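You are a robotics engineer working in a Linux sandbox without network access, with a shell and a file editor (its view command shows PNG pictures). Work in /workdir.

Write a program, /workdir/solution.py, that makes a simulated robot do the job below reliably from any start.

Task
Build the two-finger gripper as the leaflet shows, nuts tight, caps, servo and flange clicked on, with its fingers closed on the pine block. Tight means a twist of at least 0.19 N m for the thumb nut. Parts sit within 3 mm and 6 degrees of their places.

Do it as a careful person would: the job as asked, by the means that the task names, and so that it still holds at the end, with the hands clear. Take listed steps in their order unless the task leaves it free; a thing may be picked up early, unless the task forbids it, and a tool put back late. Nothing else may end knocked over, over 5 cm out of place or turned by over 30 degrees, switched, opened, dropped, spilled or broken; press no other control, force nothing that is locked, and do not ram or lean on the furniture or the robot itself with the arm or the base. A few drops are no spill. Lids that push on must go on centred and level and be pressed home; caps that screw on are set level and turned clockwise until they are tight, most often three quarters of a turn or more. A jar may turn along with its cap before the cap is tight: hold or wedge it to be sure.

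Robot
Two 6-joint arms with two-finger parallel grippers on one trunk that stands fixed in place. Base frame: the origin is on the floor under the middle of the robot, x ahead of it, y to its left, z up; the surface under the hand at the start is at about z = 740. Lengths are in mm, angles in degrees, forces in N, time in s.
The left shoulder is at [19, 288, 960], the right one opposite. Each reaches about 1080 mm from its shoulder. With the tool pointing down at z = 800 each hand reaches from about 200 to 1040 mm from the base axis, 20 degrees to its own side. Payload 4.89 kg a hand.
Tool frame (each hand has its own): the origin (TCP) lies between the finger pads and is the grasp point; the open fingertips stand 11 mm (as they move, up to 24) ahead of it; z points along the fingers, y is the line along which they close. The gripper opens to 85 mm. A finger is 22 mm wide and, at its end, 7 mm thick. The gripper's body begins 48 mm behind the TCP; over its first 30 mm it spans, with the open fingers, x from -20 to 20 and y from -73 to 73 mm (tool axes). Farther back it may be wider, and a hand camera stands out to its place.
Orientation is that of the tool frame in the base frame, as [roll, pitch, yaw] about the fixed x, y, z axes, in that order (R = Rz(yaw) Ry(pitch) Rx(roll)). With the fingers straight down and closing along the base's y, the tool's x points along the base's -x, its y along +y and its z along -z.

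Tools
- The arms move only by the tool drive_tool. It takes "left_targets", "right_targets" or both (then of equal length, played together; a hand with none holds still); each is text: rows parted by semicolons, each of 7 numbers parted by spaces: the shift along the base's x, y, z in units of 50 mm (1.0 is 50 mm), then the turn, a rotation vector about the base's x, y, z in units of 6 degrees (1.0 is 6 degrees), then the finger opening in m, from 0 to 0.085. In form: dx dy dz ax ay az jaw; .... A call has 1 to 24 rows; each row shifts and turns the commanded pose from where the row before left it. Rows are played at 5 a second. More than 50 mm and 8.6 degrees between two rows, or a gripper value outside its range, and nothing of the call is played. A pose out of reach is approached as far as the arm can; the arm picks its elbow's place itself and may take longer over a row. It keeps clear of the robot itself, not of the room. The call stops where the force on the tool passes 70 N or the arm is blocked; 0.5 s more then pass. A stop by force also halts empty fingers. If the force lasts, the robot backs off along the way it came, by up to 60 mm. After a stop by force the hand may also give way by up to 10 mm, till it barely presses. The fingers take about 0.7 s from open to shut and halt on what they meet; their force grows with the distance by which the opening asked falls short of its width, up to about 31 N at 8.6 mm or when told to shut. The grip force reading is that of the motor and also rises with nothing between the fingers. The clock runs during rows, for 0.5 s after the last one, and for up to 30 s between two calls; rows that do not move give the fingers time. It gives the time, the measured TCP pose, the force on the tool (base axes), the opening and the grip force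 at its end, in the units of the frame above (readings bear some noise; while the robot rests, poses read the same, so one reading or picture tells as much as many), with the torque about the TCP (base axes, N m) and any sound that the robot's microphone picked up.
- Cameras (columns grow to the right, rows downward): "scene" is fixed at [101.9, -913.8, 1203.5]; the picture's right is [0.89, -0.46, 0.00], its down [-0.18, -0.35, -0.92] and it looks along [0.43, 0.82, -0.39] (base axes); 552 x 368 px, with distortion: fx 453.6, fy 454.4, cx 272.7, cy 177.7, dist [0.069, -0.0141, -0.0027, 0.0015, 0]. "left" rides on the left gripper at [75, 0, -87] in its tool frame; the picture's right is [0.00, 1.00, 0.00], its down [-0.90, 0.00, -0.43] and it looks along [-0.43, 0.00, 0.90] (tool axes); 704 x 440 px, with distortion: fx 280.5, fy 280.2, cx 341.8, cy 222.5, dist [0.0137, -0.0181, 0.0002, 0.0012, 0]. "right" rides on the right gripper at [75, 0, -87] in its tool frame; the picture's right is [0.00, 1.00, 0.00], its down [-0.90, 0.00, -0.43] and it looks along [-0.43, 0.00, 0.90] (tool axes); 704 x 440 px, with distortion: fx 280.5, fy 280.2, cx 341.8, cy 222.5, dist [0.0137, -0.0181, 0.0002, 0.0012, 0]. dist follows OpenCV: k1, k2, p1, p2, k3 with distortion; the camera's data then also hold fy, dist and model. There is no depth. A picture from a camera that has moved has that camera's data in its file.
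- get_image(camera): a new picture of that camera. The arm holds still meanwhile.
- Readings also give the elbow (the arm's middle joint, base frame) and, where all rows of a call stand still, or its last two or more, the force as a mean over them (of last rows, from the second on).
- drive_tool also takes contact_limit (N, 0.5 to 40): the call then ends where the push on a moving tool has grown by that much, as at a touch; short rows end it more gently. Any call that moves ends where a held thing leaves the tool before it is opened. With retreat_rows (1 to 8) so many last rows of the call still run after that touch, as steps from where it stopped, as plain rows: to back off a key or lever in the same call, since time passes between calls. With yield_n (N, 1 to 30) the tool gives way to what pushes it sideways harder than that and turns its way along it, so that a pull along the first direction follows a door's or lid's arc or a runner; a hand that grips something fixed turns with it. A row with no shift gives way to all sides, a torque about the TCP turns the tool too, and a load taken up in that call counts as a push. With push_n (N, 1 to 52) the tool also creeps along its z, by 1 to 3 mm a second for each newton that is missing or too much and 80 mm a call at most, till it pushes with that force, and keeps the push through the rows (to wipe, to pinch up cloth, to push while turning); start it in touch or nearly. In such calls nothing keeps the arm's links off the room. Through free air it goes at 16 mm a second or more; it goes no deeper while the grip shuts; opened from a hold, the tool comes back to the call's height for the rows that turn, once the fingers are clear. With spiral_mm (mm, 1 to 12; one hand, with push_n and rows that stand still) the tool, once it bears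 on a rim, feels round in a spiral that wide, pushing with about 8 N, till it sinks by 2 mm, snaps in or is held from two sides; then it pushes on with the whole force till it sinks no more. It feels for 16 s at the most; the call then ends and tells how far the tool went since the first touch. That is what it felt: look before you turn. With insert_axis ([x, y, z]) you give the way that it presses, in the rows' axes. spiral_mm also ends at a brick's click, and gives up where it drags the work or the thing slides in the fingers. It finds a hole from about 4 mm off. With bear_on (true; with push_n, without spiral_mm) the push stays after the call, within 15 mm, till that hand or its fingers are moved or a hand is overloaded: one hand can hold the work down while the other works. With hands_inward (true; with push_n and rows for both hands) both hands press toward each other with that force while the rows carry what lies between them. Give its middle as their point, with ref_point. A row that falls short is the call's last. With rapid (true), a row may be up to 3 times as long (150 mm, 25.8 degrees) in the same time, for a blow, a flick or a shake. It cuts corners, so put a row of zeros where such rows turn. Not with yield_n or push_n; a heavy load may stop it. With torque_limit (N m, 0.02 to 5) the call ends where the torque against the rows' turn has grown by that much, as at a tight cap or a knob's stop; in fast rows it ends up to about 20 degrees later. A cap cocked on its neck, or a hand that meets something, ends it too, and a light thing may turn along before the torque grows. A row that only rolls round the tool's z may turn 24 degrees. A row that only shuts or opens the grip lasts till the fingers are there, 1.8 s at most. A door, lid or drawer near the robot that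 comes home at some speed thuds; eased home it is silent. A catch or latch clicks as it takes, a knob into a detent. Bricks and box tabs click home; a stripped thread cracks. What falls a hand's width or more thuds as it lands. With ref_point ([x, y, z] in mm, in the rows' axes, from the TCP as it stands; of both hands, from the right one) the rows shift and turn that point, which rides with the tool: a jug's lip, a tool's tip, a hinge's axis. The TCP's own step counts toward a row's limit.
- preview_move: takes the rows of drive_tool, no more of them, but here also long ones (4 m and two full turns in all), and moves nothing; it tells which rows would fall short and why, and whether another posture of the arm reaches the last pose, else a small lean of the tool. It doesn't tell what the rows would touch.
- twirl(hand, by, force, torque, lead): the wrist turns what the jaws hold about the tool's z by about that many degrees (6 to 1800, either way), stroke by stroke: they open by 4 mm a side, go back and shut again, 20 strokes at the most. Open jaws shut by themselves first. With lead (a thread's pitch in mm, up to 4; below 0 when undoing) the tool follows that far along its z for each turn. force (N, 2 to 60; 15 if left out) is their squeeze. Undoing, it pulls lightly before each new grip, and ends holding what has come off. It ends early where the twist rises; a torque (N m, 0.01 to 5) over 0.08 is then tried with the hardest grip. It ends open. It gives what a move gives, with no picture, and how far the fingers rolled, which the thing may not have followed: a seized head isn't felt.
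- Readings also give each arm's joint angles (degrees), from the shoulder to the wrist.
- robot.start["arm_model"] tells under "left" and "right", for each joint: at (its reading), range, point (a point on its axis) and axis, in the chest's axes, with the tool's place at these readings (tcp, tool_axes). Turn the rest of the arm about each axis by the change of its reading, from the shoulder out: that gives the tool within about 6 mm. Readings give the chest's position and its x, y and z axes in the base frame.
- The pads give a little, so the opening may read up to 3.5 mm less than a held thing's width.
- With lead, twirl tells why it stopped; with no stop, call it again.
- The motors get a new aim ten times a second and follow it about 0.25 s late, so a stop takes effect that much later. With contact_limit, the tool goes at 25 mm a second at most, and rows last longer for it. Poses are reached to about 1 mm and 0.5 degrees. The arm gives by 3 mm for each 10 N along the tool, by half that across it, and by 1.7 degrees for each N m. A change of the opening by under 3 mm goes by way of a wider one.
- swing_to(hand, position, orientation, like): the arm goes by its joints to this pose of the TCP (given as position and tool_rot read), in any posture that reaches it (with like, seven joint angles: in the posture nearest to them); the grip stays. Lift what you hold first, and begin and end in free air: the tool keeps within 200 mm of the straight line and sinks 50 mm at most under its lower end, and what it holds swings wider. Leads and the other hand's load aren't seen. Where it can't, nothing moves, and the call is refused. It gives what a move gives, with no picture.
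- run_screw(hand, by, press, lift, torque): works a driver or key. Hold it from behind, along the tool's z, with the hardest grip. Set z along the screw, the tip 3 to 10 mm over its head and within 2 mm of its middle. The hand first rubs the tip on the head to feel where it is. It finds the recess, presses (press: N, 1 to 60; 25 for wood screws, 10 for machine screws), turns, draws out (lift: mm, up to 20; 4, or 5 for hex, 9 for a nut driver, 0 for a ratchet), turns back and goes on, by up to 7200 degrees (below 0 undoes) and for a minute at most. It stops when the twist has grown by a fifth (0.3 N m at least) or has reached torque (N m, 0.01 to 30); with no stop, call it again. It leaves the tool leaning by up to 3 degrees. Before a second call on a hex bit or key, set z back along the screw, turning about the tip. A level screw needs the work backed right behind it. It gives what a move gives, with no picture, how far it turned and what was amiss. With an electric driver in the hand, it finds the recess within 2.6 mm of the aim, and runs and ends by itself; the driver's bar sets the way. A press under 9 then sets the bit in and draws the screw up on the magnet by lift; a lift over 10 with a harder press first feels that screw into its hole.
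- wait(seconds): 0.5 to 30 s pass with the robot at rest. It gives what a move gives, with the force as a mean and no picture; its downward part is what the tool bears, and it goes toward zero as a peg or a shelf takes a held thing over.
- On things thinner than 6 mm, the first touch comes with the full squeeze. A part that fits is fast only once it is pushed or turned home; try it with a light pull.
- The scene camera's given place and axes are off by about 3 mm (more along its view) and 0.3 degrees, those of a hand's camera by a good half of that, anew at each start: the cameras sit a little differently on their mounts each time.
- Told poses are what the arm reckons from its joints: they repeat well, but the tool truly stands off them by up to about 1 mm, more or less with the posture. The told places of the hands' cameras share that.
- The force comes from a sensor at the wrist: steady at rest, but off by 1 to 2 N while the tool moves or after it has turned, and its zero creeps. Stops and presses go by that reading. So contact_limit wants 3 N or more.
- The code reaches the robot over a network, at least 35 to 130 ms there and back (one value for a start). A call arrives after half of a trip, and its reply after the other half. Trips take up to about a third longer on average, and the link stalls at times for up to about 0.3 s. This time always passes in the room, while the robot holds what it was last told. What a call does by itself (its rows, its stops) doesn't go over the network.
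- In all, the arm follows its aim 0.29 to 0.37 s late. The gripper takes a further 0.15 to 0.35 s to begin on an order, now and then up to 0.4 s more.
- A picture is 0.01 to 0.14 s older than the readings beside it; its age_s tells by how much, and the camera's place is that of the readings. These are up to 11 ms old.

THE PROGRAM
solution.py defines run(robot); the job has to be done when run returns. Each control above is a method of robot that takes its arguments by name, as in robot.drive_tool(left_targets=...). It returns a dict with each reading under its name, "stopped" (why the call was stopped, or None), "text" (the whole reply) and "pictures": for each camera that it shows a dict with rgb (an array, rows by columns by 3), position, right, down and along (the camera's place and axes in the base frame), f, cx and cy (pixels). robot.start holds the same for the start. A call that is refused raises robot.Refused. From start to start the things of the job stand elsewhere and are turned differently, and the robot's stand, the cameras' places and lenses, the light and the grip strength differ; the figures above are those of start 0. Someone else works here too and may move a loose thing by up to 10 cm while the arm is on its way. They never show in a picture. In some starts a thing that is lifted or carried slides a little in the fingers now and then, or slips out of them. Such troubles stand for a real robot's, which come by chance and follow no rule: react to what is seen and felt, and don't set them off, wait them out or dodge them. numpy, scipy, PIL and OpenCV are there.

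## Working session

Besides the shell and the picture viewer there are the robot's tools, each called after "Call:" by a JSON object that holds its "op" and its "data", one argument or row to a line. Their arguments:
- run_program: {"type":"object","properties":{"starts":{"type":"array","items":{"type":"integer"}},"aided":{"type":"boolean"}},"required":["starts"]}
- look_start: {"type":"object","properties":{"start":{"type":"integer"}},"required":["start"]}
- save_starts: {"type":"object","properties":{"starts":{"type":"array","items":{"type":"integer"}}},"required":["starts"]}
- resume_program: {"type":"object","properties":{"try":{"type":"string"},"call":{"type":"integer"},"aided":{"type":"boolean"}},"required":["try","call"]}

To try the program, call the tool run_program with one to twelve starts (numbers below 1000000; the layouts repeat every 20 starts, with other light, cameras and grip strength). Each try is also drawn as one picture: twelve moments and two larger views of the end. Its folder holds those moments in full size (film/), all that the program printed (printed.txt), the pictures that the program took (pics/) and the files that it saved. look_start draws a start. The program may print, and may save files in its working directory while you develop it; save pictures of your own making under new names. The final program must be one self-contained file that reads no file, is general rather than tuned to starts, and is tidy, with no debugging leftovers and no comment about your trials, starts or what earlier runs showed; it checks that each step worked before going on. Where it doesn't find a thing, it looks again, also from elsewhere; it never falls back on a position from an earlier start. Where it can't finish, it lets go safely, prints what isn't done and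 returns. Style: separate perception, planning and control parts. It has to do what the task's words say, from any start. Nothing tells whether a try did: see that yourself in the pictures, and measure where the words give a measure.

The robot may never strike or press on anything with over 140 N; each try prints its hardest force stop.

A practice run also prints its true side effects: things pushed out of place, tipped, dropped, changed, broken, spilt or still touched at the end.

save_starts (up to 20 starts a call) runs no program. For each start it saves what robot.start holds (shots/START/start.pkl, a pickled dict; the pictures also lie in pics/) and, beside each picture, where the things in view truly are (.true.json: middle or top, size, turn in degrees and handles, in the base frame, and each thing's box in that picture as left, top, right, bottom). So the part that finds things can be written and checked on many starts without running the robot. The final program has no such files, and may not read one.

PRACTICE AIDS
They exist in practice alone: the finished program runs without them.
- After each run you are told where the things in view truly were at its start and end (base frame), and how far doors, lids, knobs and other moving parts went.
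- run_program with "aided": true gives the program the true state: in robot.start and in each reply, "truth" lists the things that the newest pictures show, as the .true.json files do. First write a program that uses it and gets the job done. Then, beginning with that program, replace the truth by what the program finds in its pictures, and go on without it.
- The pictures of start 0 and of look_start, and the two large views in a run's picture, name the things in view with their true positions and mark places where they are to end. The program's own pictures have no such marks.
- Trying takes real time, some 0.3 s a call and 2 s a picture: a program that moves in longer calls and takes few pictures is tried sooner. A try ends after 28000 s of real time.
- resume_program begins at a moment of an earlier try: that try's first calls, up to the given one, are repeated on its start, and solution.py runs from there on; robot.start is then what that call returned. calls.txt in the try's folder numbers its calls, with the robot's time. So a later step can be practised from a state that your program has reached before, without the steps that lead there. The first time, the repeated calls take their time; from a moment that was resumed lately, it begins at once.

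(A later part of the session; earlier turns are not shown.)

```bash
cd /workdir && cat src/a_head.py src/b_geom.py src/c_kit.py
```

```text
"""Builds the two-finger gripper kit on its test bed and closes it on the pine block.

The file has four parts: geometry (the kit's shapes), perception, planning and control.
Lengths are in mm, angles in degrees, forces in N. Poses are 4 x 4 matrices.
"""
import itertools
import math

import cv2
import numpy as np
from scipy.spatial.transform import Rotation

# ======================================================================================
# Geometry
# ======================================================================================

GREEN, RED, BLUE, WARM, PALE, METAL, DARK, HOLE, MIRROR = range(1, 10)


def pose(x=0.0, y=0.0, z=0.0, yaw=0.0):
    c, s = math.cos(math.radians(yaw)), math.sin(math.radians(yaw))
    return np.array([[c, -s, 0, x], [s, c, 0, y], [0, 0, 1, z], [0, 0, 0, 1.0]])


def twist(shift=(0, 0, 0), turn=(0, 0, 0)):
    """A pose from a shift and a rotation vector."""
    T = np.eye(4)
    T[:3, :3] = cv2.Rodrigues(np.radians(np.array(turn, float)))[0]
    T[:3, 3] = shift
    return T


def turn_of(T):
    return np.degrees(Rotation.from_matrix(T[:3, :3]).as_rotvec())


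def inverse(T):
    out = np.eye(4)
    out[:3, :3] = T[:3, :3].T
    out[:3, 3] = -T[:3, :3].T @ T[:3, 3]
    return out


def carry(T, points):
    return np.asarray(points, float) @ T[:3, :3].T + T[:3, 3]


def yaw_of(T):
    return math.degrees(math.atan2(T[1, 0] - T[0, 1], T[0, 0] + T[1, 1]))


def tilt_of(T):
    return math.degrees(math.acos(min(1.0, max(-1.0, T[2, 2]))))


def wrap(angle, period=360.0):
    return (angle + period / 2) % period - period / 2


def arc(cx, cy, radius, start, end, count):
    a = np.radians(np.linspace(start, end, count))
    return np.stack([cx + radius * np.cos(a), cy + radius * np.sin(a)], 1)


def circle(cx, cy, radius, count=32):
    return arc(cx, cy, radius, 0, 360, count + 1)[:-1]


def rectangle(x0, x1, y0, y1, corner=0.0, count=5):
    if corner <= 0:
        return np.array([[x1, y1], [x0, y1], [x0, y0], [x1, y0]], float)
    r = corner
    return np.vstack([arc(x1 - r, y1 - r, r, 0, 90, count), arc(x0 + r, y1 - r, r, 90, 180, count),
                      arc(x0 + r, y0 + r, r, 180, 270, count), arc(x1 - r, y0 + r, r, 270, 360, count)])


def round_hull(discs):
    """The outline round discs (x, y, radius) that are listed anticlockwise."""
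    leaves = []
    for (x0, y0, r0), (x1, y1, r1) in zip(discs, discs[1:] + discs[:1]):
        lean = math.acos((r0 - r1) / math.hypot(x1 - x0, y1 - y0))
        leaves.append(math.degrees(math.atan2(y1 - y0, x1 - x0) - lean))
    pieces = []
    for k, (x, y, r) in enumerate(discs):
        span = (leaves[k] - leaves[k - 1]) % 360
        pieces.append(arc(x, y, r, leaves[k - 1], leaves[k - 1] + span, 2 + int(span / 17)))
    return np.vstack(pieces)


def teeth(first, pitch, count, flank):
    """The outline of a row of teeth; flank lists (radius, half width) from root to tip."""
    side = np.array(flank, float)
    tooth = np.vstack([side * [1, -1], side[::-1]])
    return np.vstack([tooth @ pose(yaw=first + k * pitch)[:2, :2].T for k in range(count)])


def mirrored(outline):
    return outline[::-1] * [1, -1]


def subdivided(ring, spacing):
    closed = np.vstack([ring, ring[:1]])
    run = np.append(0, np.cumsum(np.linalg.norm(np.diff(closed, axis=0), axis=1)))
    at = np.arange(0, run[-1], spacing)
    return np.column_stack([np.interp(at, run, closed[:, k]) for k in (0, 1)])


def fill(canvas, polygon, value):
    cv2.fillPoly(canvas, [np.round(polygon * 16).astype(np.int32)], int(value), shift=4)


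class Solid:
    """An outline drawn up from z0 to z1, with bevelled top edge and holes.

    weight, foot and rims tell how far its edges, its lowest edge and its holes' rims are trusted.
    """

    def __init__(self, outline, z0, z1, paint=None, holes=(), bevel=0.0, frame=None, weight=1.0, foot=0.5, rims=0.3):
        self.outline, self.z0, self.z1, self.paint, self.holes, self.bevel = outline, z0, z1, paint, holes, bevel
        self.upright = frame is None
        self.frame = np.eye(4) if frame is None else frame
        self.back = inverse(self.frame)
        self.weight, self.foot, self.rims = weight, foot, rims
        self.low = np.append(outline.min(0), z0 + 0.3)
        self.high = np.append(outline.max(0), z1 - max(bevel, 0.3))
        self.cell = max(0.15, float(np.ptp(outline, axis=0).max()) / 600)
        self.convex = len(cv2.convexHull(outline.astype(np.float32))) > 0.9 * len(outline)
        mask = np.zeros(np.ceil((self.high - self.low)[1::-1] / self.cell).astype(int) + 5, np.uint8)
        for ring, value in [(outline, 1)] + [(hole, 0) for hole in holes]:
            fill(mask, (ring - self.low[:2]) / self.cell + 2, value)
        self.mask = cv2.distanceTransform(mask, cv2.DIST_L2, 3) > 1.2 + 0.3 / self.cell

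    def at_height(self, ring, z):
        return carry(self.frame, np.column_stack([ring, np.full(len(ring), z)]))

    def edges(self, spacing):
        """Rows of point, tangent, both face normals, weight as outline and weight as crease."""
        up = np.array([0, 0, 1.0])
        rows = []

        def add(points, tangent, n1, n2, outline, crease):
            rest = np.concatenate([tangent, n1, n2, [outline, crease]])
            rows.append(np.hstack([points, np.tile(rest, (len(points), 1))]))

        def steps(length):
            n = max(1, int(length / spacing + 0.37))
            return ((np.arange(n) + 0.5) / n)[:, None]

        rings = [(self.outline, self.bevel, self.weight, True)]
        rings += [(hole[::-1], 0.0, self.rims, False) for hole in self.holes]
        for ring, bevel, weight, outer in rings:
            a = np.column_stack([ring, np.zeros(len(ring))])
            d = np.roll(a, -1, 0) - a
            length = np.linalg.norm(d, axis=1)
            t = d / length[:, None]
            n = np.cross(t, up)
            height = self.z1 - bevel - self.z0
            for k in range(len(a)):
                line = a[k] + steps(length[k]) * d[k]
                if bevel:
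                    slope = (n[k] + up) / math.sqrt(2)
                    add(line - bevel * n[k] + self.z1 * up, t[k], up, slope, weight, 0.4 * weight)
                    add(line + (self.z1 - bevel) * up, t[k], slope, n[k], weight, 0)
                else:
                    add(line + self.z1 * up, t[k], up, n[k], weight, 0.7 * weight)
                if outer:
                    add(line + self.z0 * up, t[k], n[k], -up, weight * self.foot, 0)
                    add(a[k] + (self.z0 + steps(height) * height) * up, up, n[k - 1], n[k], weight, 0)
        rows = np.vstack(rows)
        rows[:, :3] = carry(self.frame, rows[:, :3])
        for k in (3, 6, 9):
            rows[:, k:k + 3] = rows[:, k:k + 3] @ self.frame[:3, :3].T
        return rows[rows[:, 12] > 0]

    def covers(self, xy):
        at = np.round((xy - self.low[:2]) / self.cell + 2).astype(int)
        rows, columns = self.mask.shape
        return self.mask[np.clip(at[..., 1], 0, rows - 1), np.clip(at[..., 0], 0, columns - 1)]

    def hides(self, points, eye):
        p = carry(self.back, points)
        d = carry(self.back, eye) - p
        d[np.abs(d) < 1e-6] = 1e-6
        ta, tb = (self.low - p) / d, (self.high - p) / d
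        near = np.maximum(np.minimum(ta, tb).max(1), 0)
        far = np.minimum(np.maximum(ta, tb).min(1), 1)
        hit = near < far
        if hit.any():
            t = near[hit, None] + (far - near)[hit, None] * np.linspace(0.02, 0.98, 12)
            hit[hit] = self.covers(p[hit, None, :2] + t[..., None] * d[hit, None, :2]).any(1)
        return hit

    def skin(self, spacing):
        """Points all over the faces that a hand coming from above can meet."""
        rim = np.vstack([subdivided(ring, spacing) for ring in [self.outline, *self.holes]])
        if not self.upright:
            layers = np.linspace(self.z0, self.z1, 2 + int((self.z1 - self.z0) / spacing))
            return np.vstack([self.at_height(rim, z) for z in layers])
        grid = np.mgrid[self.low[0]:self.high[0]:2 * spacing, self.low[1]:self.high[1]:2 * spacing].reshape(2, -1).T
        return self.at_height(np.vstack([rim, grid[self.covers(grid)]]), self.z1)


class Model:
    """A rigid thing made of solids, listed from the bottom up."""

    def __init__(self, solids, spacing=1.2):
        self.solids = solids
        self.paints = list(dict.fromkeys(solid.paint for solid in solids if solid.paint != MIRROR))
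        rows = np.vstack([solid.edges(spacing) for solid in solids])
        self.points, self.tangents, self.n1, self.n2 = (rows[:, k:k + 3] for k in (0, 3, 6, 9))
        self.as_outline, self.as_crease = rows[:, 12], rows[:, 13]
        self.skin = np.vstack([solid.skin(2 * spacing) for solid in solids])
        self.corners = np.vstack([s.at_height(s.outline, z) for s in solids for z in (s.z0, s.z1)])
        self.low, self.high = self.corners.min(0), self.corners.max(0)
        self.middle = (self.low + self.high) / 2
        self.radius = float(np.linalg.norm(self.corners[:, :2] - self.middle[:2], axis=1).max())

    def hides(self, points, eye):
        hidden = np.zeros(len(points), bool)
        for solid in self.solids:
            hidden |= solid.hides(points, eye)
        return hidden

    def seen_from(self, eye):
        """Indices and weights of the edge samples that show from a point of the model's frame."""
        sight = eye - self.points
        a, b = (self.n1 * sight).sum(1) > 0, (self.n2 * sight).sum(1) > 0
        weight = np.where(a != b, self.as_outline, self.as_crease * a)
        index = np.flatnonzero(weight > 0)
        index = index[~self.hides(self.points[index], eye)]
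        return index, weight[index]

    def draw(self, canvas, to_pixels, paint=None):
        """Paints the model as seen from above: flat in one paint, or in its own with holes open."""
        for solid in self.solids:
            heights = np.linspace(solid.z0, solid.z1, 2 if solid.convex else 4)
            layers = [to_pixels(solid.at_height(solid.outline, z)) for z in heights]
            top = layers[-1]
            if solid.convex:
                layers = [cv2.convexHull(np.vstack(layers).astype(np.float32))[:, 0]]
            for layer in layers:
                fill(canvas, layer, paint or (MIRROR if solid.paint == METAL else solid.paint))
            if paint is None and solid.upright:
                fill(canvas, top, solid.paint)
                for hole in solid.holes if solid.paint != DARK else ():
                    fill(canvas, to_pixels(solid.at_height(hole, solid.z1)), HOLE)
        return canvas
# ======================================================================================
# The kit. The bed's frame lies on the table between the gear pins, with x toward the
# pocket and y toward the blue finger. A part's frame lies in its underside.
# ======================================================================================

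PLATE, LINK_TOP, FINGER_TOP, SHOULDER, COVER_TOP, NEST_TOP = 16.3, 26.3, 36.3, 27.2, 35.2, 26.7
GEAR_PIN, LINK_PIN, PINION_PIN, FLANGE_PINS = (0.0, 24.0), (37.05, 12.0), (-37.1, 12.0), (-116.1, 12.0)
STUDS, POCKET = (-82.1, 58.05), 164.3
LINK_LENGTH, BLADE = 55.0, (98.6, 13.9)
OPEN_ANGLE, SHUT_ANGLE = 42.0, 30.0
BLUE_TOOTH, RED_TOOTH, GEAR_PITCH, PINION_PITCH = 60.0, 63.75, 22.5, 36.0


def pin(x, y, radius, z0, z1, paint=METAL, weight=0.6, bevel=1.0):
    return Solid(circle(x, y, radius, 20), z0, z1, paint, bevel=bevel, weight=weight, foot=0.3)


def bed_model():
    half = np.vstack([arc(82, 46, 14, 0, 90, 4), [[-5, 58], [-125.8, 27], [-128.5, 24.5], [-130, 20]]])
    solids = [Solid(rectangle(-150, 230, -87.9, 87.9), 0, 10, WARM, foot=0, weight=0.7),
              Solid(np.vstack([half, mirrored(half)]), 10, PLATE, METAL, foot=0),
              Solid(rectangle(106.1, 222.2, -70, 70, 6), 10, NEST_TOP, METAL, foot=0, rims=0,
                    holes=[rectangle(116, 212.6, -29, 29)]),
              pin(*PINION_PIN, 4, PLATE, LINK_TOP, weight=1)]
    for side in (1, -1):
        for (x, y), top in ((GEAR_PIN, LINK_TOP), (LINK_PIN, LINK_TOP), (FLANGE_PINS, 30.6)):
            solids.append(pin(x, side * y, 4, PLATE, top, weight=1))
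    for x in STUDS:
        solids += [pin(x, 0, 6, PLATE, SHOULDER, weight=1, bevel=0), pin(x, 0, 3.9, SHOULDER, 43.55, weight=1)]
    return Model(solids, 2.0)


def gear_model(first_tooth, paint):
    neck = math.degrees(math.asin(8 / 20.4))
    outline = np.vstack([arc(LINK_LENGTH, 0, 8, -90, 90, 11), arc(0, 0, 20.4, neck, first_tooth - 10, 5),
                         teeth(first_tooth, GEAR_PITCH, 12, [(20.3, 2.5), (23.5, 2.43), (26.5, 1.07)]),
                         arc(0, 0, 20.4, first_tooth + 11 * GEAR_PITCH + 10, 360 - neck, 4)])
    return Model([Solid(outline, 0, 10, paint, holes=[circle(0, 0, 4.6)]), pin(LINK_LENGTH, 0, 4, 10, 28.5)])


def link_model():
    outline = round_hull([(0, 0, 8), (LINK_LENGTH, 0, 8)])
    return Model([Solid(outline, 0, 10, METAL, holes=[circle(0, 0, 4.6)]), pin(LINK_LENGTH, 0, 4, 10, 28.5)])


def pinion_model():
    outline = teeth(0, PINION_PITCH, 10, [(11.3, 2.08), (14.5, 2.39), (17.4, 1.05)])
    return Model([Solid(outline, 0, 10, WARM), pin(0, 0, 4.9, 10, 25.3, WARM)])


def finger_model(paint, flip):
    outline = flip(round_hull([(0, 0, 9.45), (111.5, 13.8, 5.95), (37, 12, 9.45)]))
    blade = flip(rectangle(BLADE[0] - 15.35, BLADE[0] + 15.35, BLADE[1] - 3.5, BLADE[1] + 3.5))
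    return Model([Solid(outline, 0, 10, paint, holes=[flip(circle(0, 0, 4.6)), flip(circle(37, 12, 4.6))]),
                  Solid(blade, 10, 32, paint, foot=0.2)])


def cover_model():
    holes = [circle(-82.1, 0, 4.6), circle(58, 0, 4.8), circle(*PINION_PIN, 5.7)]
    return Model([Solid(rectangle(-94, 70, -27, 27, 12), 0, 8, DARK, holes=holes, rims=0.6),
                  pin(-15, 12, 3, 8, 14.8)], 1.6)


def servo_model():
    outline = rectangle(-11.4, 30.4, -11.45, 11.45, 1.5, 3)
    return Model([Solid(outline, 0, 14, DARK, weight=0.7), Solid(outline, 14, 30, WARM, foot=0, weight=0.5),
                  Solid(outline, 30, 39.7, DARK, foot=0), pin(0, 0, 6.7, 39.7, 41.5, PALE, 1.5, 0)])


def flange_model():
    upright = twist((-10.2, 0, 26), (0, -90, 0))
    return Model([Solid(circle(0, 0, 12), 7.7, 11.4, MIRROR, frame=upright, weight=0.3),
                  Solid(circle(0, 0, 26, 48), 0, 7.7, MIRROR, frame=upright, foot=1),
                  Solid(rectangle(-10.2, 9.8, -22, 22), 0, 26, METAL, [circle(0, y, 4.3) for y in (12, -12)],
                        foot=0.2, rims=1),
                  Solid(rectangle(-17.4, -10.7, -11, 11), 48, 49.5, METAL, weight=0)])


THROUGH = "through"


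class Kind:
    """A kind of part. period is the turn after which it looks the same, 0 if it is round.

    grasps, for mounting it, are (x, y, yaw, width, height of the fingertips, cost). pinches, for
    shifting it or standing it up, are (x, y, z, yaw, width). A yaw of None stands for any, and
    THROUGH for jaws on its top and underside.
    """

    def __init__(self, name, model, grasps, pinches, period=360.0):
        self.name, self.model, self.grasps, self.pinches, self.period = name, model, grasps, pinches, period


def along(xs, width, tips):
    return [(x, 0, 0, width, tips, abs(x - xs[0]) / 5) for x in xs]


def gear_kind(name, first_tooth, paint):
    return Kind(name, gear_model(first_tooth, paint), along((35, 39, 45), 16, 1.5),
                [(39, 0, 5, 0, 16), (50, 0, 5, 0, 16), (LINK_LENGTH, 0, 19, None, 8), (36, 0, 5, THROUGH, 10)])


def finger_kind(name, paint, side):
    boss, blade = (37.47, side * 8.96), (BLADE[0], side * BLADE[1])
    return Kind(name, finger_model(paint, np.array if side > 0 else mirrored),
                [(*boss, side * 8.85, 25.2, 1.5, 0), (*blade, 0, 7, 13, 12)],
                [(*boss, 5, side * 8.85, 25.2), (*blade, 21, 0, 7), (60, side * 12, 5, THROUGH, 10)])


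RED_GEAR, BLUE_GEAR = gear_kind("red gear link", RED_TOOTH, RED), gear_kind("blue gear link", BLUE_TOOTH, BLUE)
RED_FINGER, BLUE_FINGER = finger_kind("red finger", RED, 1), finger_kind("blue finger", BLUE, -1)
LINK = Kind("plain link", link_model(), along((52, 55, 40, 28, 15), 16, 1.5),
            [(x, 0, 5, 0, 16) for x in (28, 8, 48)]
            + [(LINK_LENGTH, 0, 19, None, 8), (27.5, 0, 5, 90, 71), (28, 0, 5, THROUGH, 10)])
PINION = Kind("drive pinion", pinion_model(), [(0, 0, None, 9.8, 12, 0)],
              [(0, 0, 18, None, 9.8), (0, 0, 5, None, 34.2)], PINION_PITCH)
COVER = Kind("gear cover", cover_model(), along((-12, -25, 1, -40, 16), 54, 1.5),
             [(x, 0, 4, 0, 54) for x in (-12, -40, 16, -68, 44)] + [(x, -15, 4, THROUGH, 8) for x in (-55, 20)])
NUT = Kind("thumb nut", Model([Solid(circle(0, 0, 12.85, 48), 0, 18, WARM, [circle(0, 0, 4.4)], foot=0, rims=0.7)]),
           [(0, 0, None, 25.7, 4, 0), (0, 0, None, 25.7, 11.5, 6)], [(0, 0, 9, None, 25.7), (0, 0, 9, THROUGH, 18)], 0)
FLANGE = Kind("flange", flange_model(), [(2.5, 0, 180, 44, tips, cost) for tips, cost in ((6, 0), (13, 2), (19, 6))],
              [(2.5, 0, 15, 0, 44), (-5.9, 0, 19, 90, 31.4), (-14, 0, 26, 0, 52), (2, 0, 13, THROUGH, 26)])
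SERVO = Kind("servo", servo_model(), [(9.5, 0, 0, 22.9, 14, 0), (9.5, 0, 90, 41.8, 14, 3), (9.5, 0, 0, 22.9, 28, 5)],
             [(9.5, 0, 21, 0, 22.9), (9.5, 0, 21, 90, 41.8), (19, 0, 19.85, THROUGH, 39.7)])
CAP = Kind("pivot cap", Model([Solid(circle(0, 0, 8, 40), 0, 15.5, WARM, bevel=1.9)]), [(0, 0, None, 16, 3, 0)],
           [(0, 0, 7.5, None, 16), (0, 0, 7.75, THROUGH, 15.5)], 0)
PAD = Kind("finger pad", Model([Solid(rectangle(-21, 21, -9.9, 9.9, 3), 0, 24, DARK,
                                      [rectangle(-16.2, 16.2, -4.25, 4.25)], rims=0.5)]),
           [(0, 0, 0, 19.8, 6, 0), (0, 0, 0, 19.8, 13, 2), (0, 0, 90, 42, 6, 3), (0, 0, 90, 42, 13, 5)],
           [(0, 0, 12, 0, 19.8), (0, 0, 12, 90, 42), (0, 0, 12, THROUGH, 24)], 180.0)
BLOCK = Kind("pine block", Model([Solid(rectangle(-46.5, 46.5, -27.5, 27.5), 0, 93, WARM)], 2.5),
             along((0, 18, -18), 55, 62), [(0, 0, 58, 0, 55)], 180.0)
KINDS = (RED_GEAR, BLUE_GEAR, LINK, PINION, COVER, NUT, FLANGE, SERVO, RED_FINGER, BLUE_FINGER, CAP, PAD, BLOCK)

BED = bed_model()
LEAFLET = Model([Solid(np.array([[0, 0], [282, 0], [141, 276.0]]), -214, 214, METAL, foot=1,
                       frame=twist(turn=(90, 0, 0)))], 4.0)


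# The hand's frame lies in the TCP with z up the fingers and the camera toward -x.
TOOL_TO_HAND = np.diag([-1.0, 1.0, -1.0, 1.0])
WIDE_OPEN = 85.0
HAND_BODY = [(-20, 20, -36, 36, 48, 78), (-20, 20, -73, 73, 52, 92), (-45, 58, -45, 45, 78, 200),
             (-100, -30, -24, 24, 72, 120), (-65, 65, -65, 65, 170, 300)]
FINGER_SIZES = [(11, 0, 7.5, 0, 38), (8, 0, 14, 5, 38), (19.5, -1, 17, 38, 70), (14, 0, 32, 42, 70)]
FINGER_BACKS = [(9, 0, 18, 9, 42), (10, 0, 22.5, 18, 42), (11.5, 0, 27, 27, 42), (13, 0, 31, 35, 42)]


def tip_reach(opening):
    """How far the fingertips stand ahead of the TCP."""
    return math.sqrt(57.15 ** 2 - (opening / 2 - 5.5) ** 2) - 32.4


def paired(narrow, wide, sizes):
    """Boxes on both fingers, from (half width, inner, outer, low, high) reckoned from a pad's tip."""
    tip, boxes = -tip_reach(narrow), []
    for half_x, inner, outer, low, high in sizes:
        y0, y1 = narrow / 2 + inner, wide / 2 + outer
        boxes += [(-half_x, half_x, y0, y1, tip + low, tip + high), (-half_x, half_x, -y1, -y0, tip + low, tip + high)]
    return boxes


def hand_boxes(narrow, wide):
    """Boxes (x0, x1, y0, y1, z0, z1) that hold the hand at all openings between the two."""
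    return np.array(HAND_BODY + paired(narrow, wide, FINGER_SIZES + FINGER_BACKS), float)
```

```bash
cd /workdir && cat src/d_view.py src/e_find.py
```

```text
# ======================================================================================
# Perception: pictures and the fitting of models to their edges
# ======================================================================================

def ramp(value, start, end):
    return np.clip((value - start) / (end - start), 0, 1)


def log_colours(rgb):
    """Red and blue against green, and the brightness, as logarithms."""
    level = np.log(rgb + 6)
    return level[..., 0] - level[..., 1], level[..., 2] - level[..., 1], level.mean(-1)


class View:
    """A picture with its lens; place is the camera's pose (x right, y down, z along)."""

    def __init__(self, picture, place, hand, opening):
        self.rgb = np.ascontiguousarray(picture["rgb"][..., :3])
        self.height, self.width = self.rgb.shape[:2]
        self.focal = np.array([picture["f"], picture.get("fy", picture["f"])], float)
        self.centre = np.array([picture["cx"], picture["cy"]], float)
        self.lens = np.array(picture.get("dist", np.zeros(5)), float)
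        self.place, self.hand, self.opening = place, hand, opening
        smooth = cv2.GaussianBlur(self.rgb.astype(np.float32), (0, 0), 0.6)
        root = np.sqrt(smooth + 12)
        self.tones = root + 0.8 * (root - root.mean(2, keepdims=True))
        self.free = ~self._own_fingers()
        self.paints = None

    def _own_fingers(self):
        canvas = np.zeros((self.height, self.width), np.uint8)
        boxes = paired(self.opening, self.opening, FINGER_SIZES)
        lumps = [list(itertools.product(b[:2], b[2:4], b[4:])) for b in boxes]
        lumps += [lump + [(x, math.copysign(y, lump[0][1]), 62) for x in (-14, 14) for y in (30, 70)]
                  for lump in lumps[-2:]]
        lumps.append(list(itertools.product((-20, 20), (-25, 25), (54, 70))))
        for lump in lumps:
            fill(canvas, cv2.convexHull(self.project(carry(self.hand, lump)).astype(np.float32))[:, 0], 1)
        return cv2.dilate(canvas, np.ones((5, 5), np.uint8)) > 0

    def table_tint(self):
        a, b, _ = log_colours(cv2.blur(self.rgb, (5, 5))[self.free].astype(np.float32))
        counts, a_bins, b_bins = np.histogram2d(a, b, 30, [[-0.55, 0.05], [-0.5, 0.1]])
        counts = cv2.GaussianBlur(counts * (a_bins[1:, None] + b_bins[None, 1:] < -0.2), (0, 0), 1)
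        i, j = np.unravel_index(counts.argmax(), counts.shape)
        near = np.hypot(a - a_bins[i] - 0.01, b - b_bins[j] - 0.01) < 0.06
        return np.array([np.median(a[near]), np.median(b[near])])

    def sort_paints(self, tint):
        """How well each pixel goes with each paint, given the tint that the table has in this camera."""
        a, b, light = log_colours(cv2.GaussianBlur(self.rgb.astype(np.float32), (0, 0), 0.8))
        a, b = a - tint[0], b - tint[1]
        table = (np.hypot(a, b) < 0.07) & self.free
        light = light - np.median(light[table if table.sum() > 500 else self.free])
        depth = np.hypot(a - 0.23, b - 0.17)
        hue = np.degrees(np.arctan2(b - 0.17, a - 0.23))
        grey = np.maximum(ramp(depth, 0.2, 0.11), ramp(light, -0.8, -1.1) * ramp(depth, 0.45, 0.3))
        paints = {GREEN: ramp(np.hypot(a + 0.03, b + 0.02), 0.23, 0.15),
                  RED: ramp(depth, 0.45, 0.75) * ramp(np.abs(hue + 8), 32, 22),
                  BLUE: ramp(depth, 0.33, 0.55) * ramp(np.abs(hue - 142), 42, 30),
                  WARM: ramp(depth, 0.2, 0.32) * ramp(np.abs(hue + 74), 42, 32),
                  PALE: grey * ramp(light, 0.0, 0.3), METAL: grey * ramp(light, -0.4, -0.1),
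                  DARK: grey * ramp(light, 0.35, 0.1)}
        self.paints = {paint: share.astype(np.float32) for paint, share in paints.items()}

    def pixels(self, q):
        """Pixels of points given in the camera's frame; those out of its field land far outside."""
        depth = np.maximum(q[..., 2], 1e-3)
        x, y = q[..., 0] / depth, q[..., 1] / depth
        r = np.minimum(x * x + y * y, 3.0)
        k1, k2, p1, p2, k3 = self.lens
        gain = 1 + r * (k1 + r * (k2 + r * k3))
        xc, yc = np.clip(x, -2, 2), np.clip(y, -2, 2)
        uv = np.stack([x * gain + 2 * p1 * xc * yc + p2 * (r + 2 * xc * xc),
                       y * gain + 2 * p2 * xc * yc + p1 * (r + 2 * yc * yc)], -1)
        return np.clip(uv * self.focal + self.centre, -3000, 3000)

    def project(self, points):
        return self.pixels(carry(inverse(self.place), points))

    def on_level(self, uv, z):
        """The points at height z that these pixels look at."""
        matrix = np.array([[self.focal[0], 0, self.centre[0]], [0, self.focal[1], self.centre[1]], [0, 0, 1]])
        flat = cv2.undistortPoints(np.array(uv, float).reshape(-1, 1, 2), matrix, self.lens).reshape(-1, 2)
        rays = np.column_stack([flat, np.ones(len(flat))]) @ self.place[:3, :3].T
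        return self.place[:3, 3] + rays * ((z - self.place[2, 3]) / np.minimum(rays[:, 2:], -1e-3))

    def shows(self, uv, border=4, free=None):
        u, v = np.round(uv[..., 0]).astype(int), np.round(uv[..., 1]).astype(int)
        inside = (u >= border) & (u < self.width - border) & (v >= border) & (v < self.height - border)
        free = self.free if free is None else free
        return inside & free[np.clip(v, 0, self.height - 1), np.clip(u, 0, self.width - 1)]

    def covered_by(self, things):
        """The pixels that these (model, pose) pairs take up."""
        canvas = np.zeros((self.height, self.width), np.uint8)
        for model, T in things:
            model.draw(canvas, lambda points, T=T: self.project(carry(T, points)), 1)
        return canvas > 0


def sample(image, uv):
    uv = uv.astype(np.float32)
    return cv2.remap(image, uv[..., 0], uv[..., 1], cv2.INTER_LINEAR, borderMode=cv2.BORDER_REPLICATE)


class EdgeMatch:
    """The picture's edges next to those of a model that stands at a pose in the camera's frame."""

    def __init__(self, view, model, T, reach, others=()):
        self.view = view
        index, weight = model.seen_from(inverse(T)[:3, 3])
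        q = carry(T, model.points[index])
        uv = view.pixels(q)
        keep = view.shows(uv)
        for other, placed in others:
            back = inverse(placed)
            keep[keep] = ~other.hides(carry(back, q[keep]), back[:3, 3])
        along_edge = view.pixels(q + 0.2 * model.tangents[index] @ T[:3, :3].T) - uv
        size = np.linalg.norm(along_edge, axis=1)
        keep &= size > 0.02
        self.index, self.uv = index[keep], uv[keep]
        self.points = model.points[self.index]
        along_edge = along_edge[keep] / size[keep, None]
        self.normal = along_edge[:, ::-1] * [1, -1]
        self.expected = weight[keep] * np.minimum(1, size[keep] / size.max(initial=1e-6) * 2.5)
        self.offset = self.strength = self.weight = np.zeros(0)
        if len(self.index):
            self._search(along_edge, reach)

    def _search(self, along_edge, reach):
        half = int(math.ceil(reach * 2)) + 2
        steps = np.arange(-half, half + 1) * 0.5
        line = self.uv[:, None] + steps[:, None] * self.normal[:, None]
        profile = sum(sample(self.view.tones, line + k * along_edge[:, None]) for k in (-1.0, 0.0, 1.0)) / 3
        slope = np.linalg.norm(profile[:, 2:] - profile[:, :-2], axis=2)
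        steps = steps[1:-1]
        middle = slope[:, 1:-1]
        peaks = (middle >= slope[:, :-2]) & (middle > slope[:, 2:])
        merit = peaks * np.sqrt(middle) * np.exp(-0.5 * (steps[1:-1] / (1.1 * reach)) ** 2)
        best = merit.argmax(1) + 1
        rows = np.arange(len(best))
        a, b, c = slope[rows, best - 1], slope[rows, best], slope[rows, best + 1]
        self.offset = steps[best] + 0.25 * np.clip((a - c) / np.minimum(a - 2 * b + c, -1e-6), -1, 1)
        self.strength = np.where(merit.max(1) > 0, b * b / (b * b + 0.45 ** 2), 0)
        self.weight = self.expected * self.strength

    def errors(self, T):
        return ((self.view.pixels(carry(T, self.points)) - self.uv) * self.normal).sum(1) - self.offset

    def support(self, width=0.9):
        """How much of the expected edge length has an edge right on it, and that length."""
        return float((self.weight * np.exp(-0.5 * (self.offset / width) ** 2)).sum()), float(self.expected.sum())


def fit_edges(layout, spread, reaches=(5, 3, 2, 1.5), start=None):
    """Fits parameters so that models lie on the pictures' edges.

    layout(parameters) lists (view, model, pose in the camera's frame, hiding things); spread is
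    how far each parameter is expected from zero. Gives the parameters and the share of edges met.
    """
    spread = np.array(spread, float)
    x = np.zeros(len(spread)) if start is None else np.array(start, float)
    for reach in reaches:
        matches = [EdgeMatch(view, model, T, reach, others) for view, model, T, others in layout(x)]
        weight = np.concatenate([m.weight for m in matches])
        if weight.sum() < 3:
            return x, 0.0

        def errors(p, matches=matches):
            return np.concatenate([m.errors(item[2]) for m, item in zip(matches, layout(p))])

        base = errors(x)
        slopes = np.column_stack([(errors(x + 0.02 * e) - base) / 0.02 for e in np.eye(len(x))])
        step = np.zeros(len(x))
        for scale in (0.8, 0.5, 0.35, 0.25, 0.25):
            w = weight / (1 + ((base + slopes @ step) / (scale * reach)) ** 2)
            normal = slopes.T @ (slopes * w[:, None]) + np.diag(1 / spread ** 2)
            step = -np.linalg.solve(normal, slopes.T @ (w * base) + x / spread ** 2)
        x = x + step
    met = np.sum([EdgeMatch(view, model, T, 2, others).support() for view, model, T, others in layout(x)], 0)
    return x, met[0] / max(met[1], 1e-6)


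def fit_pose(views, model, T, spread, reaches=(5, 3, 2, 1.5), others=(), about=None):
    """Refines a pose; spread gives three shifts and three turns in the frame about (else the pose's own)."""
    about = T if about is None else about
    rest = inverse(about) @ T
    cameras = [inverse(view.place) for view in views]
    hiding = [[(other, camera @ placed) for other, placed in others] for camera in cameras]
    free = np.flatnonzero(spread)

    def moved(x):
        change = np.zeros(6)
        change[free] = x
        return about @ twist(change[:3], change[3:]) @ rest

    def layout(x):
        placed = moved(x)
        return [(view, model, camera @ placed, hide) for view, camera, hide in zip(views, cameras, hiding)]

    x, support = fit_edges(layout, np.array(spread, float)[free], reaches)
    return moved(x), support
# ======================================================================================
# Perception: finding things on the table
# ======================================================================================

FAIR_GRADE, SURE_GRADE = 0.54, 0.7


def body_and_ring(stencil):
    """A stencil's painted pixels, and those round it and in its holes."""
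    solid = (stencil > 0) & (stencil != HOLE)
    return solid & (stencil != MIRROR), (cv2.dilate(solid.astype(np.uint8), np.ones((7, 7), np.uint8)) > 0) & ~solid


class Chart:
    """The paints that one or more pictures agree on, laid out on a level plane."""

    def __init__(self, views, level, low, high, cell, paints, free=None):
        self.level, self.low, self.cell = level, np.array(low, float), cell
        x, y = np.meshgrid(np.arange(low[0], high[0], cell), np.arange(low[1], high[1], cell))
        self.points = np.stack([x, y, np.full_like(x, level)], -1)
        self.seen = np.zeros(x.shape, bool)
        self.shares = {paint: np.full(x.shape, float(paint != GREEN), np.float32) for paint in paints}
        for view in views:
            uv = view.project(self.points)
            shown = view.shows(uv, 1, free)
            self.seen |= shown
            for paint, share in self.shares.items():
                merge = np.maximum if paint == GREEN else np.minimum
                share[shown] = merge(share, sample(view.paints[paint], uv))[shown]
        for share in self.shares.values():
            share[~self.seen] = 0

    def taken_by(self, things):
        """The cells under these (model, pose) pairs and next to them."""
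        canvas = np.zeros(self.seen.shape, np.uint8)
        for model, T in things:
            model.draw(canvas, lambda points, T=T: (carry(T, points)[:, :2] - self.low) / self.cell, 1)
        return cv2.dilate(canvas, np.ones((7, 7))) > 0

    def flat(self, points, eye):
        """Where points fall on the plane as the eye sees them."""
        return eye[:2] + (points[..., :2] - eye[:2]) * (self.level - eye[2]) / (points[..., 2:] - eye[2])

    def match(self, model, near, eye, yaws, half):
        """For each yaw the best (score, pose) of a model that stands about at the point near."""
        paints = model.paints
        image = np.dstack([self.shares[paint] for paint in paints])
        centred = pose(*-model.middle[:2])
        found = []
        for yaw in yaws:
            T = pose(*near, yaw) @ centred
            stencil = model.draw(np.zeros((2 * half + 1, 2 * half + 1), np.uint8),
                                 lambda points, T=T: (self.flat(carry(T, points), eye) - near[:2]) / self.cell + half)
            body, ring = body_and_ring(stencil)
            layers = np.dstack([(stencil == paint) / max(body.sum(), 1) for paint in paints])
            layers[..., 0] -= ring / max(ring.sum(), 1)
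            _, score, _, at = cv2.minMaxLoc(cv2.matchTemplate(image, layers.astype(np.float32), cv2.TM_CCORR))
            found.append((score, pose(*(self.low + (np.array(at) + half) * self.cell), near[2], yaw) @ centred))
        return found


def likeness(view, model, T, free):
    """How well the paints in and round a model's place go with it, and how much of it shows."""
    uv = view.project(carry(T, model.corners))
    low, high = np.floor(uv.min(0)).astype(int) - 5, np.ceil(uv.max(0)).astype(int) + 6
    if (high < 0).any() or (low > (view.width, view.height)).any() or (high - low).max() > 1200:
        return 0.0, 0.0
    stencil = model.draw(np.zeros((high - low)[::-1], np.uint8), lambda points: view.project(carry(T, points)) - low)
    body, ring = body_and_ring(stencil)
    grid = np.stack(np.meshgrid(np.arange(low[0], high[0]), np.arange(low[1], high[1])), -1)
    shown = view.shows(grid, 1, free)
    if (body & shown).sum() < 20:
        return 0.0, 0.0
    shares = [(paint, sample(view.paints[paint], grid)) for paint in model.paints]
    inside = sum(share[(stencil == paint) & shown].sum() for paint, share in shares) / (body & shown).sum()
    around = shares[0][1][ring & shown].sum() / max((ring & shown).sum(), 1)
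    return float(inside - around), float((body & shown).sum() / body.sum())


class Thing:
    def __init__(self, kind, T):
        self.kind, self.pose = kind, T

    @property
    def middle(self):
        return carry(self.pose, self.kind.model.middle)


class Scene:
    """What is known of the table: the bed, the leaflet, the loose and the mounted parts, other things."""

    def __init__(self, views, level):
        self.level, self.loose, self.mounted = level, [], {}
        self.bed = self._find_bed(views)
        chart = self._whole_table(views, (GREEN,))
        self.leaflet = self._find_leaflet(views, chart)
        green = cv2.morphologyEx((chart.shares[GREEN] > 0.8).astype(np.uint8), cv2.MORPH_OPEN, np.ones((5, 5)))
        self.table = cv2.convexHull(chart.points[green > 0][:, :2].astype(np.float32))
        self.others = np.zeros((0, 3))
        self.update(views)
        self.note_others(views)
        self.loose = [thing for thing in self.loose if self._apart_from_others(thing)]

    def _whole_table(self, views, paints):
        return Chart(views, self.level + 5, (100, -950), (1250, 950), 4, paints)

    def _find_bed(self, views):
        chart = self._whole_table(views, BED.paints)
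        near, above = np.array([600, 0, self.level]), np.array([600, 0, 1e6])
        found = chart.match(BED, near, above, range(0, 360, 4), int(BED.radius / chart.cell) + 5)
        return fit_pose(views, BED, max(found, key=lambda item: item[0])[1], (9, 9, 0, 0, 0, 3), (7, 5, 3, 2))[0]

    def _find_leaflet(self, views, chart):
        """Looks for its lower edge: table in front of it and at both ends, none behind it."""
        image = (2 * chart.shares[GREEN] - 1) * (chart.seen & ~chart.taken_by([(BED, self.bed)]))
        end, half, found = LEAFLET.high[1], 64, []
        strips = [(-16, -4, -end, end, 1), (4, 24, -end, end, -1), (4, 50, end + 5, end + 17, 0.4),
                  (4, 50, -end - 17, -end - 5, 0.4)]
        for yaw in range(-45, 46, 2):
            kernel = np.zeros((2 * half + 1, 2 * half + 1), np.float32)
            for *box, weight in strips:
                strip = np.zeros(kernel.shape, np.uint8)
                fill(strip, rectangle(*box) @ pose(yaw=yaw)[:2, :2].T / chart.cell + half, 1)
                kernel += strip / strip.sum() * weight
            _, score, _, at = cv2.minMaxLoc(cv2.filter2D(image, -1, kernel, borderType=cv2.BORDER_CONSTANT))
            found.append((score, pose(*(chart.low + np.array(at) * chart.cell), self.level, yaw)))
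        return fit_pose(views, LEAFLET, max(found, key=lambda item: item[0])[1], (6, 6, 0, 0, 0, 2), (5, 3, 2))[0]

    def fixtures(self):
        return [(BED, self.bed), (LEAFLET, self.leaflet)] + [(thing.kind.model, self.bed @ thing.pose)
                                                             for thing in self.mounted.values()]

    def standing(self, without=None):
        return self.fixtures() + [(thing.kind.model, thing.pose) for thing in self.loose if thing is not without]

    def all_of(self, kind):
        return [thing for thing in self.loose if thing.kind is kind]

    def obstacles(self, without=None, loose=True):
        things = self.standing(without) if loose else self.fixtures()
        return np.vstack([carry(T, model.skin if T[2, 2] > 0.9 else model.points) for model, T in things] + [self.others])

    def stands_on_table(self, thing):
        return tilt_of(thing.pose) < 3 and abs(thing.pose[2, 3] - self.level) < 2.5

    def table_margin(self, xy):
        return cv2.pointPolygonTest(self.table, (float(xy[0]), float(xy[1])), True)

    def note_others(self, views):
        """Keeps what stands on the table and is no part of the kit, as a tall obstacle."""
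        chart = self._whole_table(views, (GREEN,))
        table = np.zeros(chart.seen.shape, np.uint8)
        fill(table, (self.table[:, 0] - chart.low) / chart.cell, 1)
        inside = (cv2.erode(table, np.ones((9, 9))) > 0) & ~chart.taken_by(self.standing())
        odd = (inside & chart.seen & (chart.shares[GREEN] < 0.4)).astype(np.uint8)
        self.others = chart.points[cv2.morphologyEx(odd, cv2.MORPH_OPEN, np.ones((9, 9))) > 0] + (0, 0, 80)

    def _apart_from_others(self, thing):
        return not len(self.others) or np.linalg.norm(self.others[:, :2] - thing.middle[:2], axis=1).min() > 8

    def judge(self, views, kind, T, known=None):
        """Fits a part to the picture that shows it best; gives its pose and a grade, None if hidden."""
        model, middle = kind.model, carry(T, kind.model.middle)
        beside = [(m, P) for m, P in self.standing(known)
                  if np.linalg.norm(carry(P, m.middle) - middle) < m.radius + model.radius + 130]
        for view in sorted(views, key=lambda v: np.linalg.norm(v.place[:3, 3] - middle))[:4]:
            free = view.free & ~view.covered_by(beside)
            if likeness(view, model, T, free)[1] > (0.6 if len(views) == 1 else 0.85):
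                T, support = fit_pose([view], model, T, (5, 5, 0, 0, 0, 8 if kind.period else 0), (5, 3, 2, 1.5),
                                      beside, T @ pose(*model.middle[:2]))
                return T, (likeness(view, model, T, free)[0] + support) / 2
        return T, None

    def update(self, views, near=None):
        """Checks the known parts (near a point) against pictures, drops those gone and adds new ones."""
        for thing in list(self.loose):
            if near is not None and np.linalg.norm(thing.middle[:2] - near[:2]) > 130:
                continue
            T, grade = self.judge(views, thing.kind, thing.pose, thing)
            if grade is not None and grade < FAIR_GRADE:
                self.loose.remove(thing)
            elif grade is not None:
                thing.pose = T
        doubtful = []
        for _, view, paints, pixels in sorted(self._strange_patches(views), key=lambda patch: patch[0]):
            if self._unexplained(view, pixels):
                grade, thing = self._identify(views, view, paints, pixels)
                if grade > SURE_GRADE:
                    self.loose.append(thing)
                elif grade > FAIR_GRADE:
                    doubtful.append((grade, thing, view, pixels))
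        for _, thing, view, pixels in sorted(doubtful, key=lambda item: -item[0]):
            if self._unexplained(view, pixels):
                self.loose.append(thing)

    def _unexplained(self, view, pixels):
        return view.covered_by(self.standing())[pixels[:, 1], pixels[:, 0]].mean() < 0.4

    def _strange_patches(self, views):
        for view in views:
            table = np.zeros(view.free.shape, np.uint8)
            rim = subdivided(self.table[:, 0], 20)
            rim = np.column_stack([rim, np.full(len(rim), self.level)])
            rim = rim[carry(inverse(view.place), rim)[:, 2] > 20]
            fill(table, cv2.convexHull(view.project(rim).astype(np.float32))[:, 0], 1)
            known = cv2.dilate(view.covered_by(self.standing()).astype(np.uint8), np.ones((5, 5)))
            free = view.free & (table > 0) & (known == 0)
            for paints in ((RED,), (BLUE,), (WARM,), (METAL, DARK)):
                mask = free & (np.max([view.paints[paint] for paint in paints], 0) > 0.5)
                count, labels = cv2.connectedComponents(
                    cv2.morphologyEx(mask.astype(np.uint8), cv2.MORPH_OPEN, np.ones((3, 3))))
                for label in np.flatnonzero(np.bincount(labels.ravel(), minlength=count)[1:] > 35) + 1:
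                    pixels = np.argwhere(labels == label)[:, ::-1]
                    off = view.on_level(pixels.mean(0), self.level)[0] - view.place[:3, 3]
                    slant = np.linalg.norm(off[:2]) / -off[2]
                    cut = not view.shows(pixels + np.array([[[3, 3]], [[-3, -3]], [[3, -3]], [[-3, 3]]]), 1).all()
                    if slant < 1.1 and self._apart_from_others(Thing(CAP, pose(*(view.place[:3, 3] + off)))):
                        yield slant + cut, view, paints, pixels

    def _identify(self, views, view, paints, pixels):
        """The part that explains a patch of paint best, with its grade."""
        eye = view.place[:3, 3]
        free = view.free & ~view.covered_by(self.standing())
        trials = []
        for kind in KINDS:
            model = kind.model
            if model.paints[0] not in paints:
                continue
            spread = view.on_level(pixels, self.level + model.middle[2])[:, :2]
            near = np.append(spread.mean(0), self.level)
            size = view.covered_by([(model, pose(*near) @ pose(*-model.middle[:2]))]).sum()
            if not 0.3 * size < len(pixels) < 3 * size:
                continue
            cell = max(0.7, model.radius / 26)
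            half = int((model.radius + 0.7 * model.high[2]) / cell) + 5
            margin = half * cell + 8
            low, high = np.percentile(spread, (12, 88), axis=0)
            chart = Chart([view], self.level + model.middle[2], low - margin, high + margin, cell,
                          model.paints, free)
            found = chart.match(model, near, eye, np.arange(0, max(kind.period, 1), 7.5), half)
            score, best = max(found, key=lambda item: item[0])
            trials.append((score, kind, best))
            turned = [item for item in found if abs(wrap(yaw_of(item[1]) - yaw_of(best))) > 100]
            if turned:
                score, T = max(turned, key=lambda item: item[0])
                trials.append((score, kind, T))
        top = max([score for score, _, _ in trials], default=0)
        judged = [(kind,) + self.judge(views, kind, T) for score, kind, T in trials if score > max(0.4, top - 0.2)]
        return max([(grade, Thing(kind, T)) for kind, T, grade in judged if grade is not None],
                   key=lambda item: item[0], default=(0, None))
```

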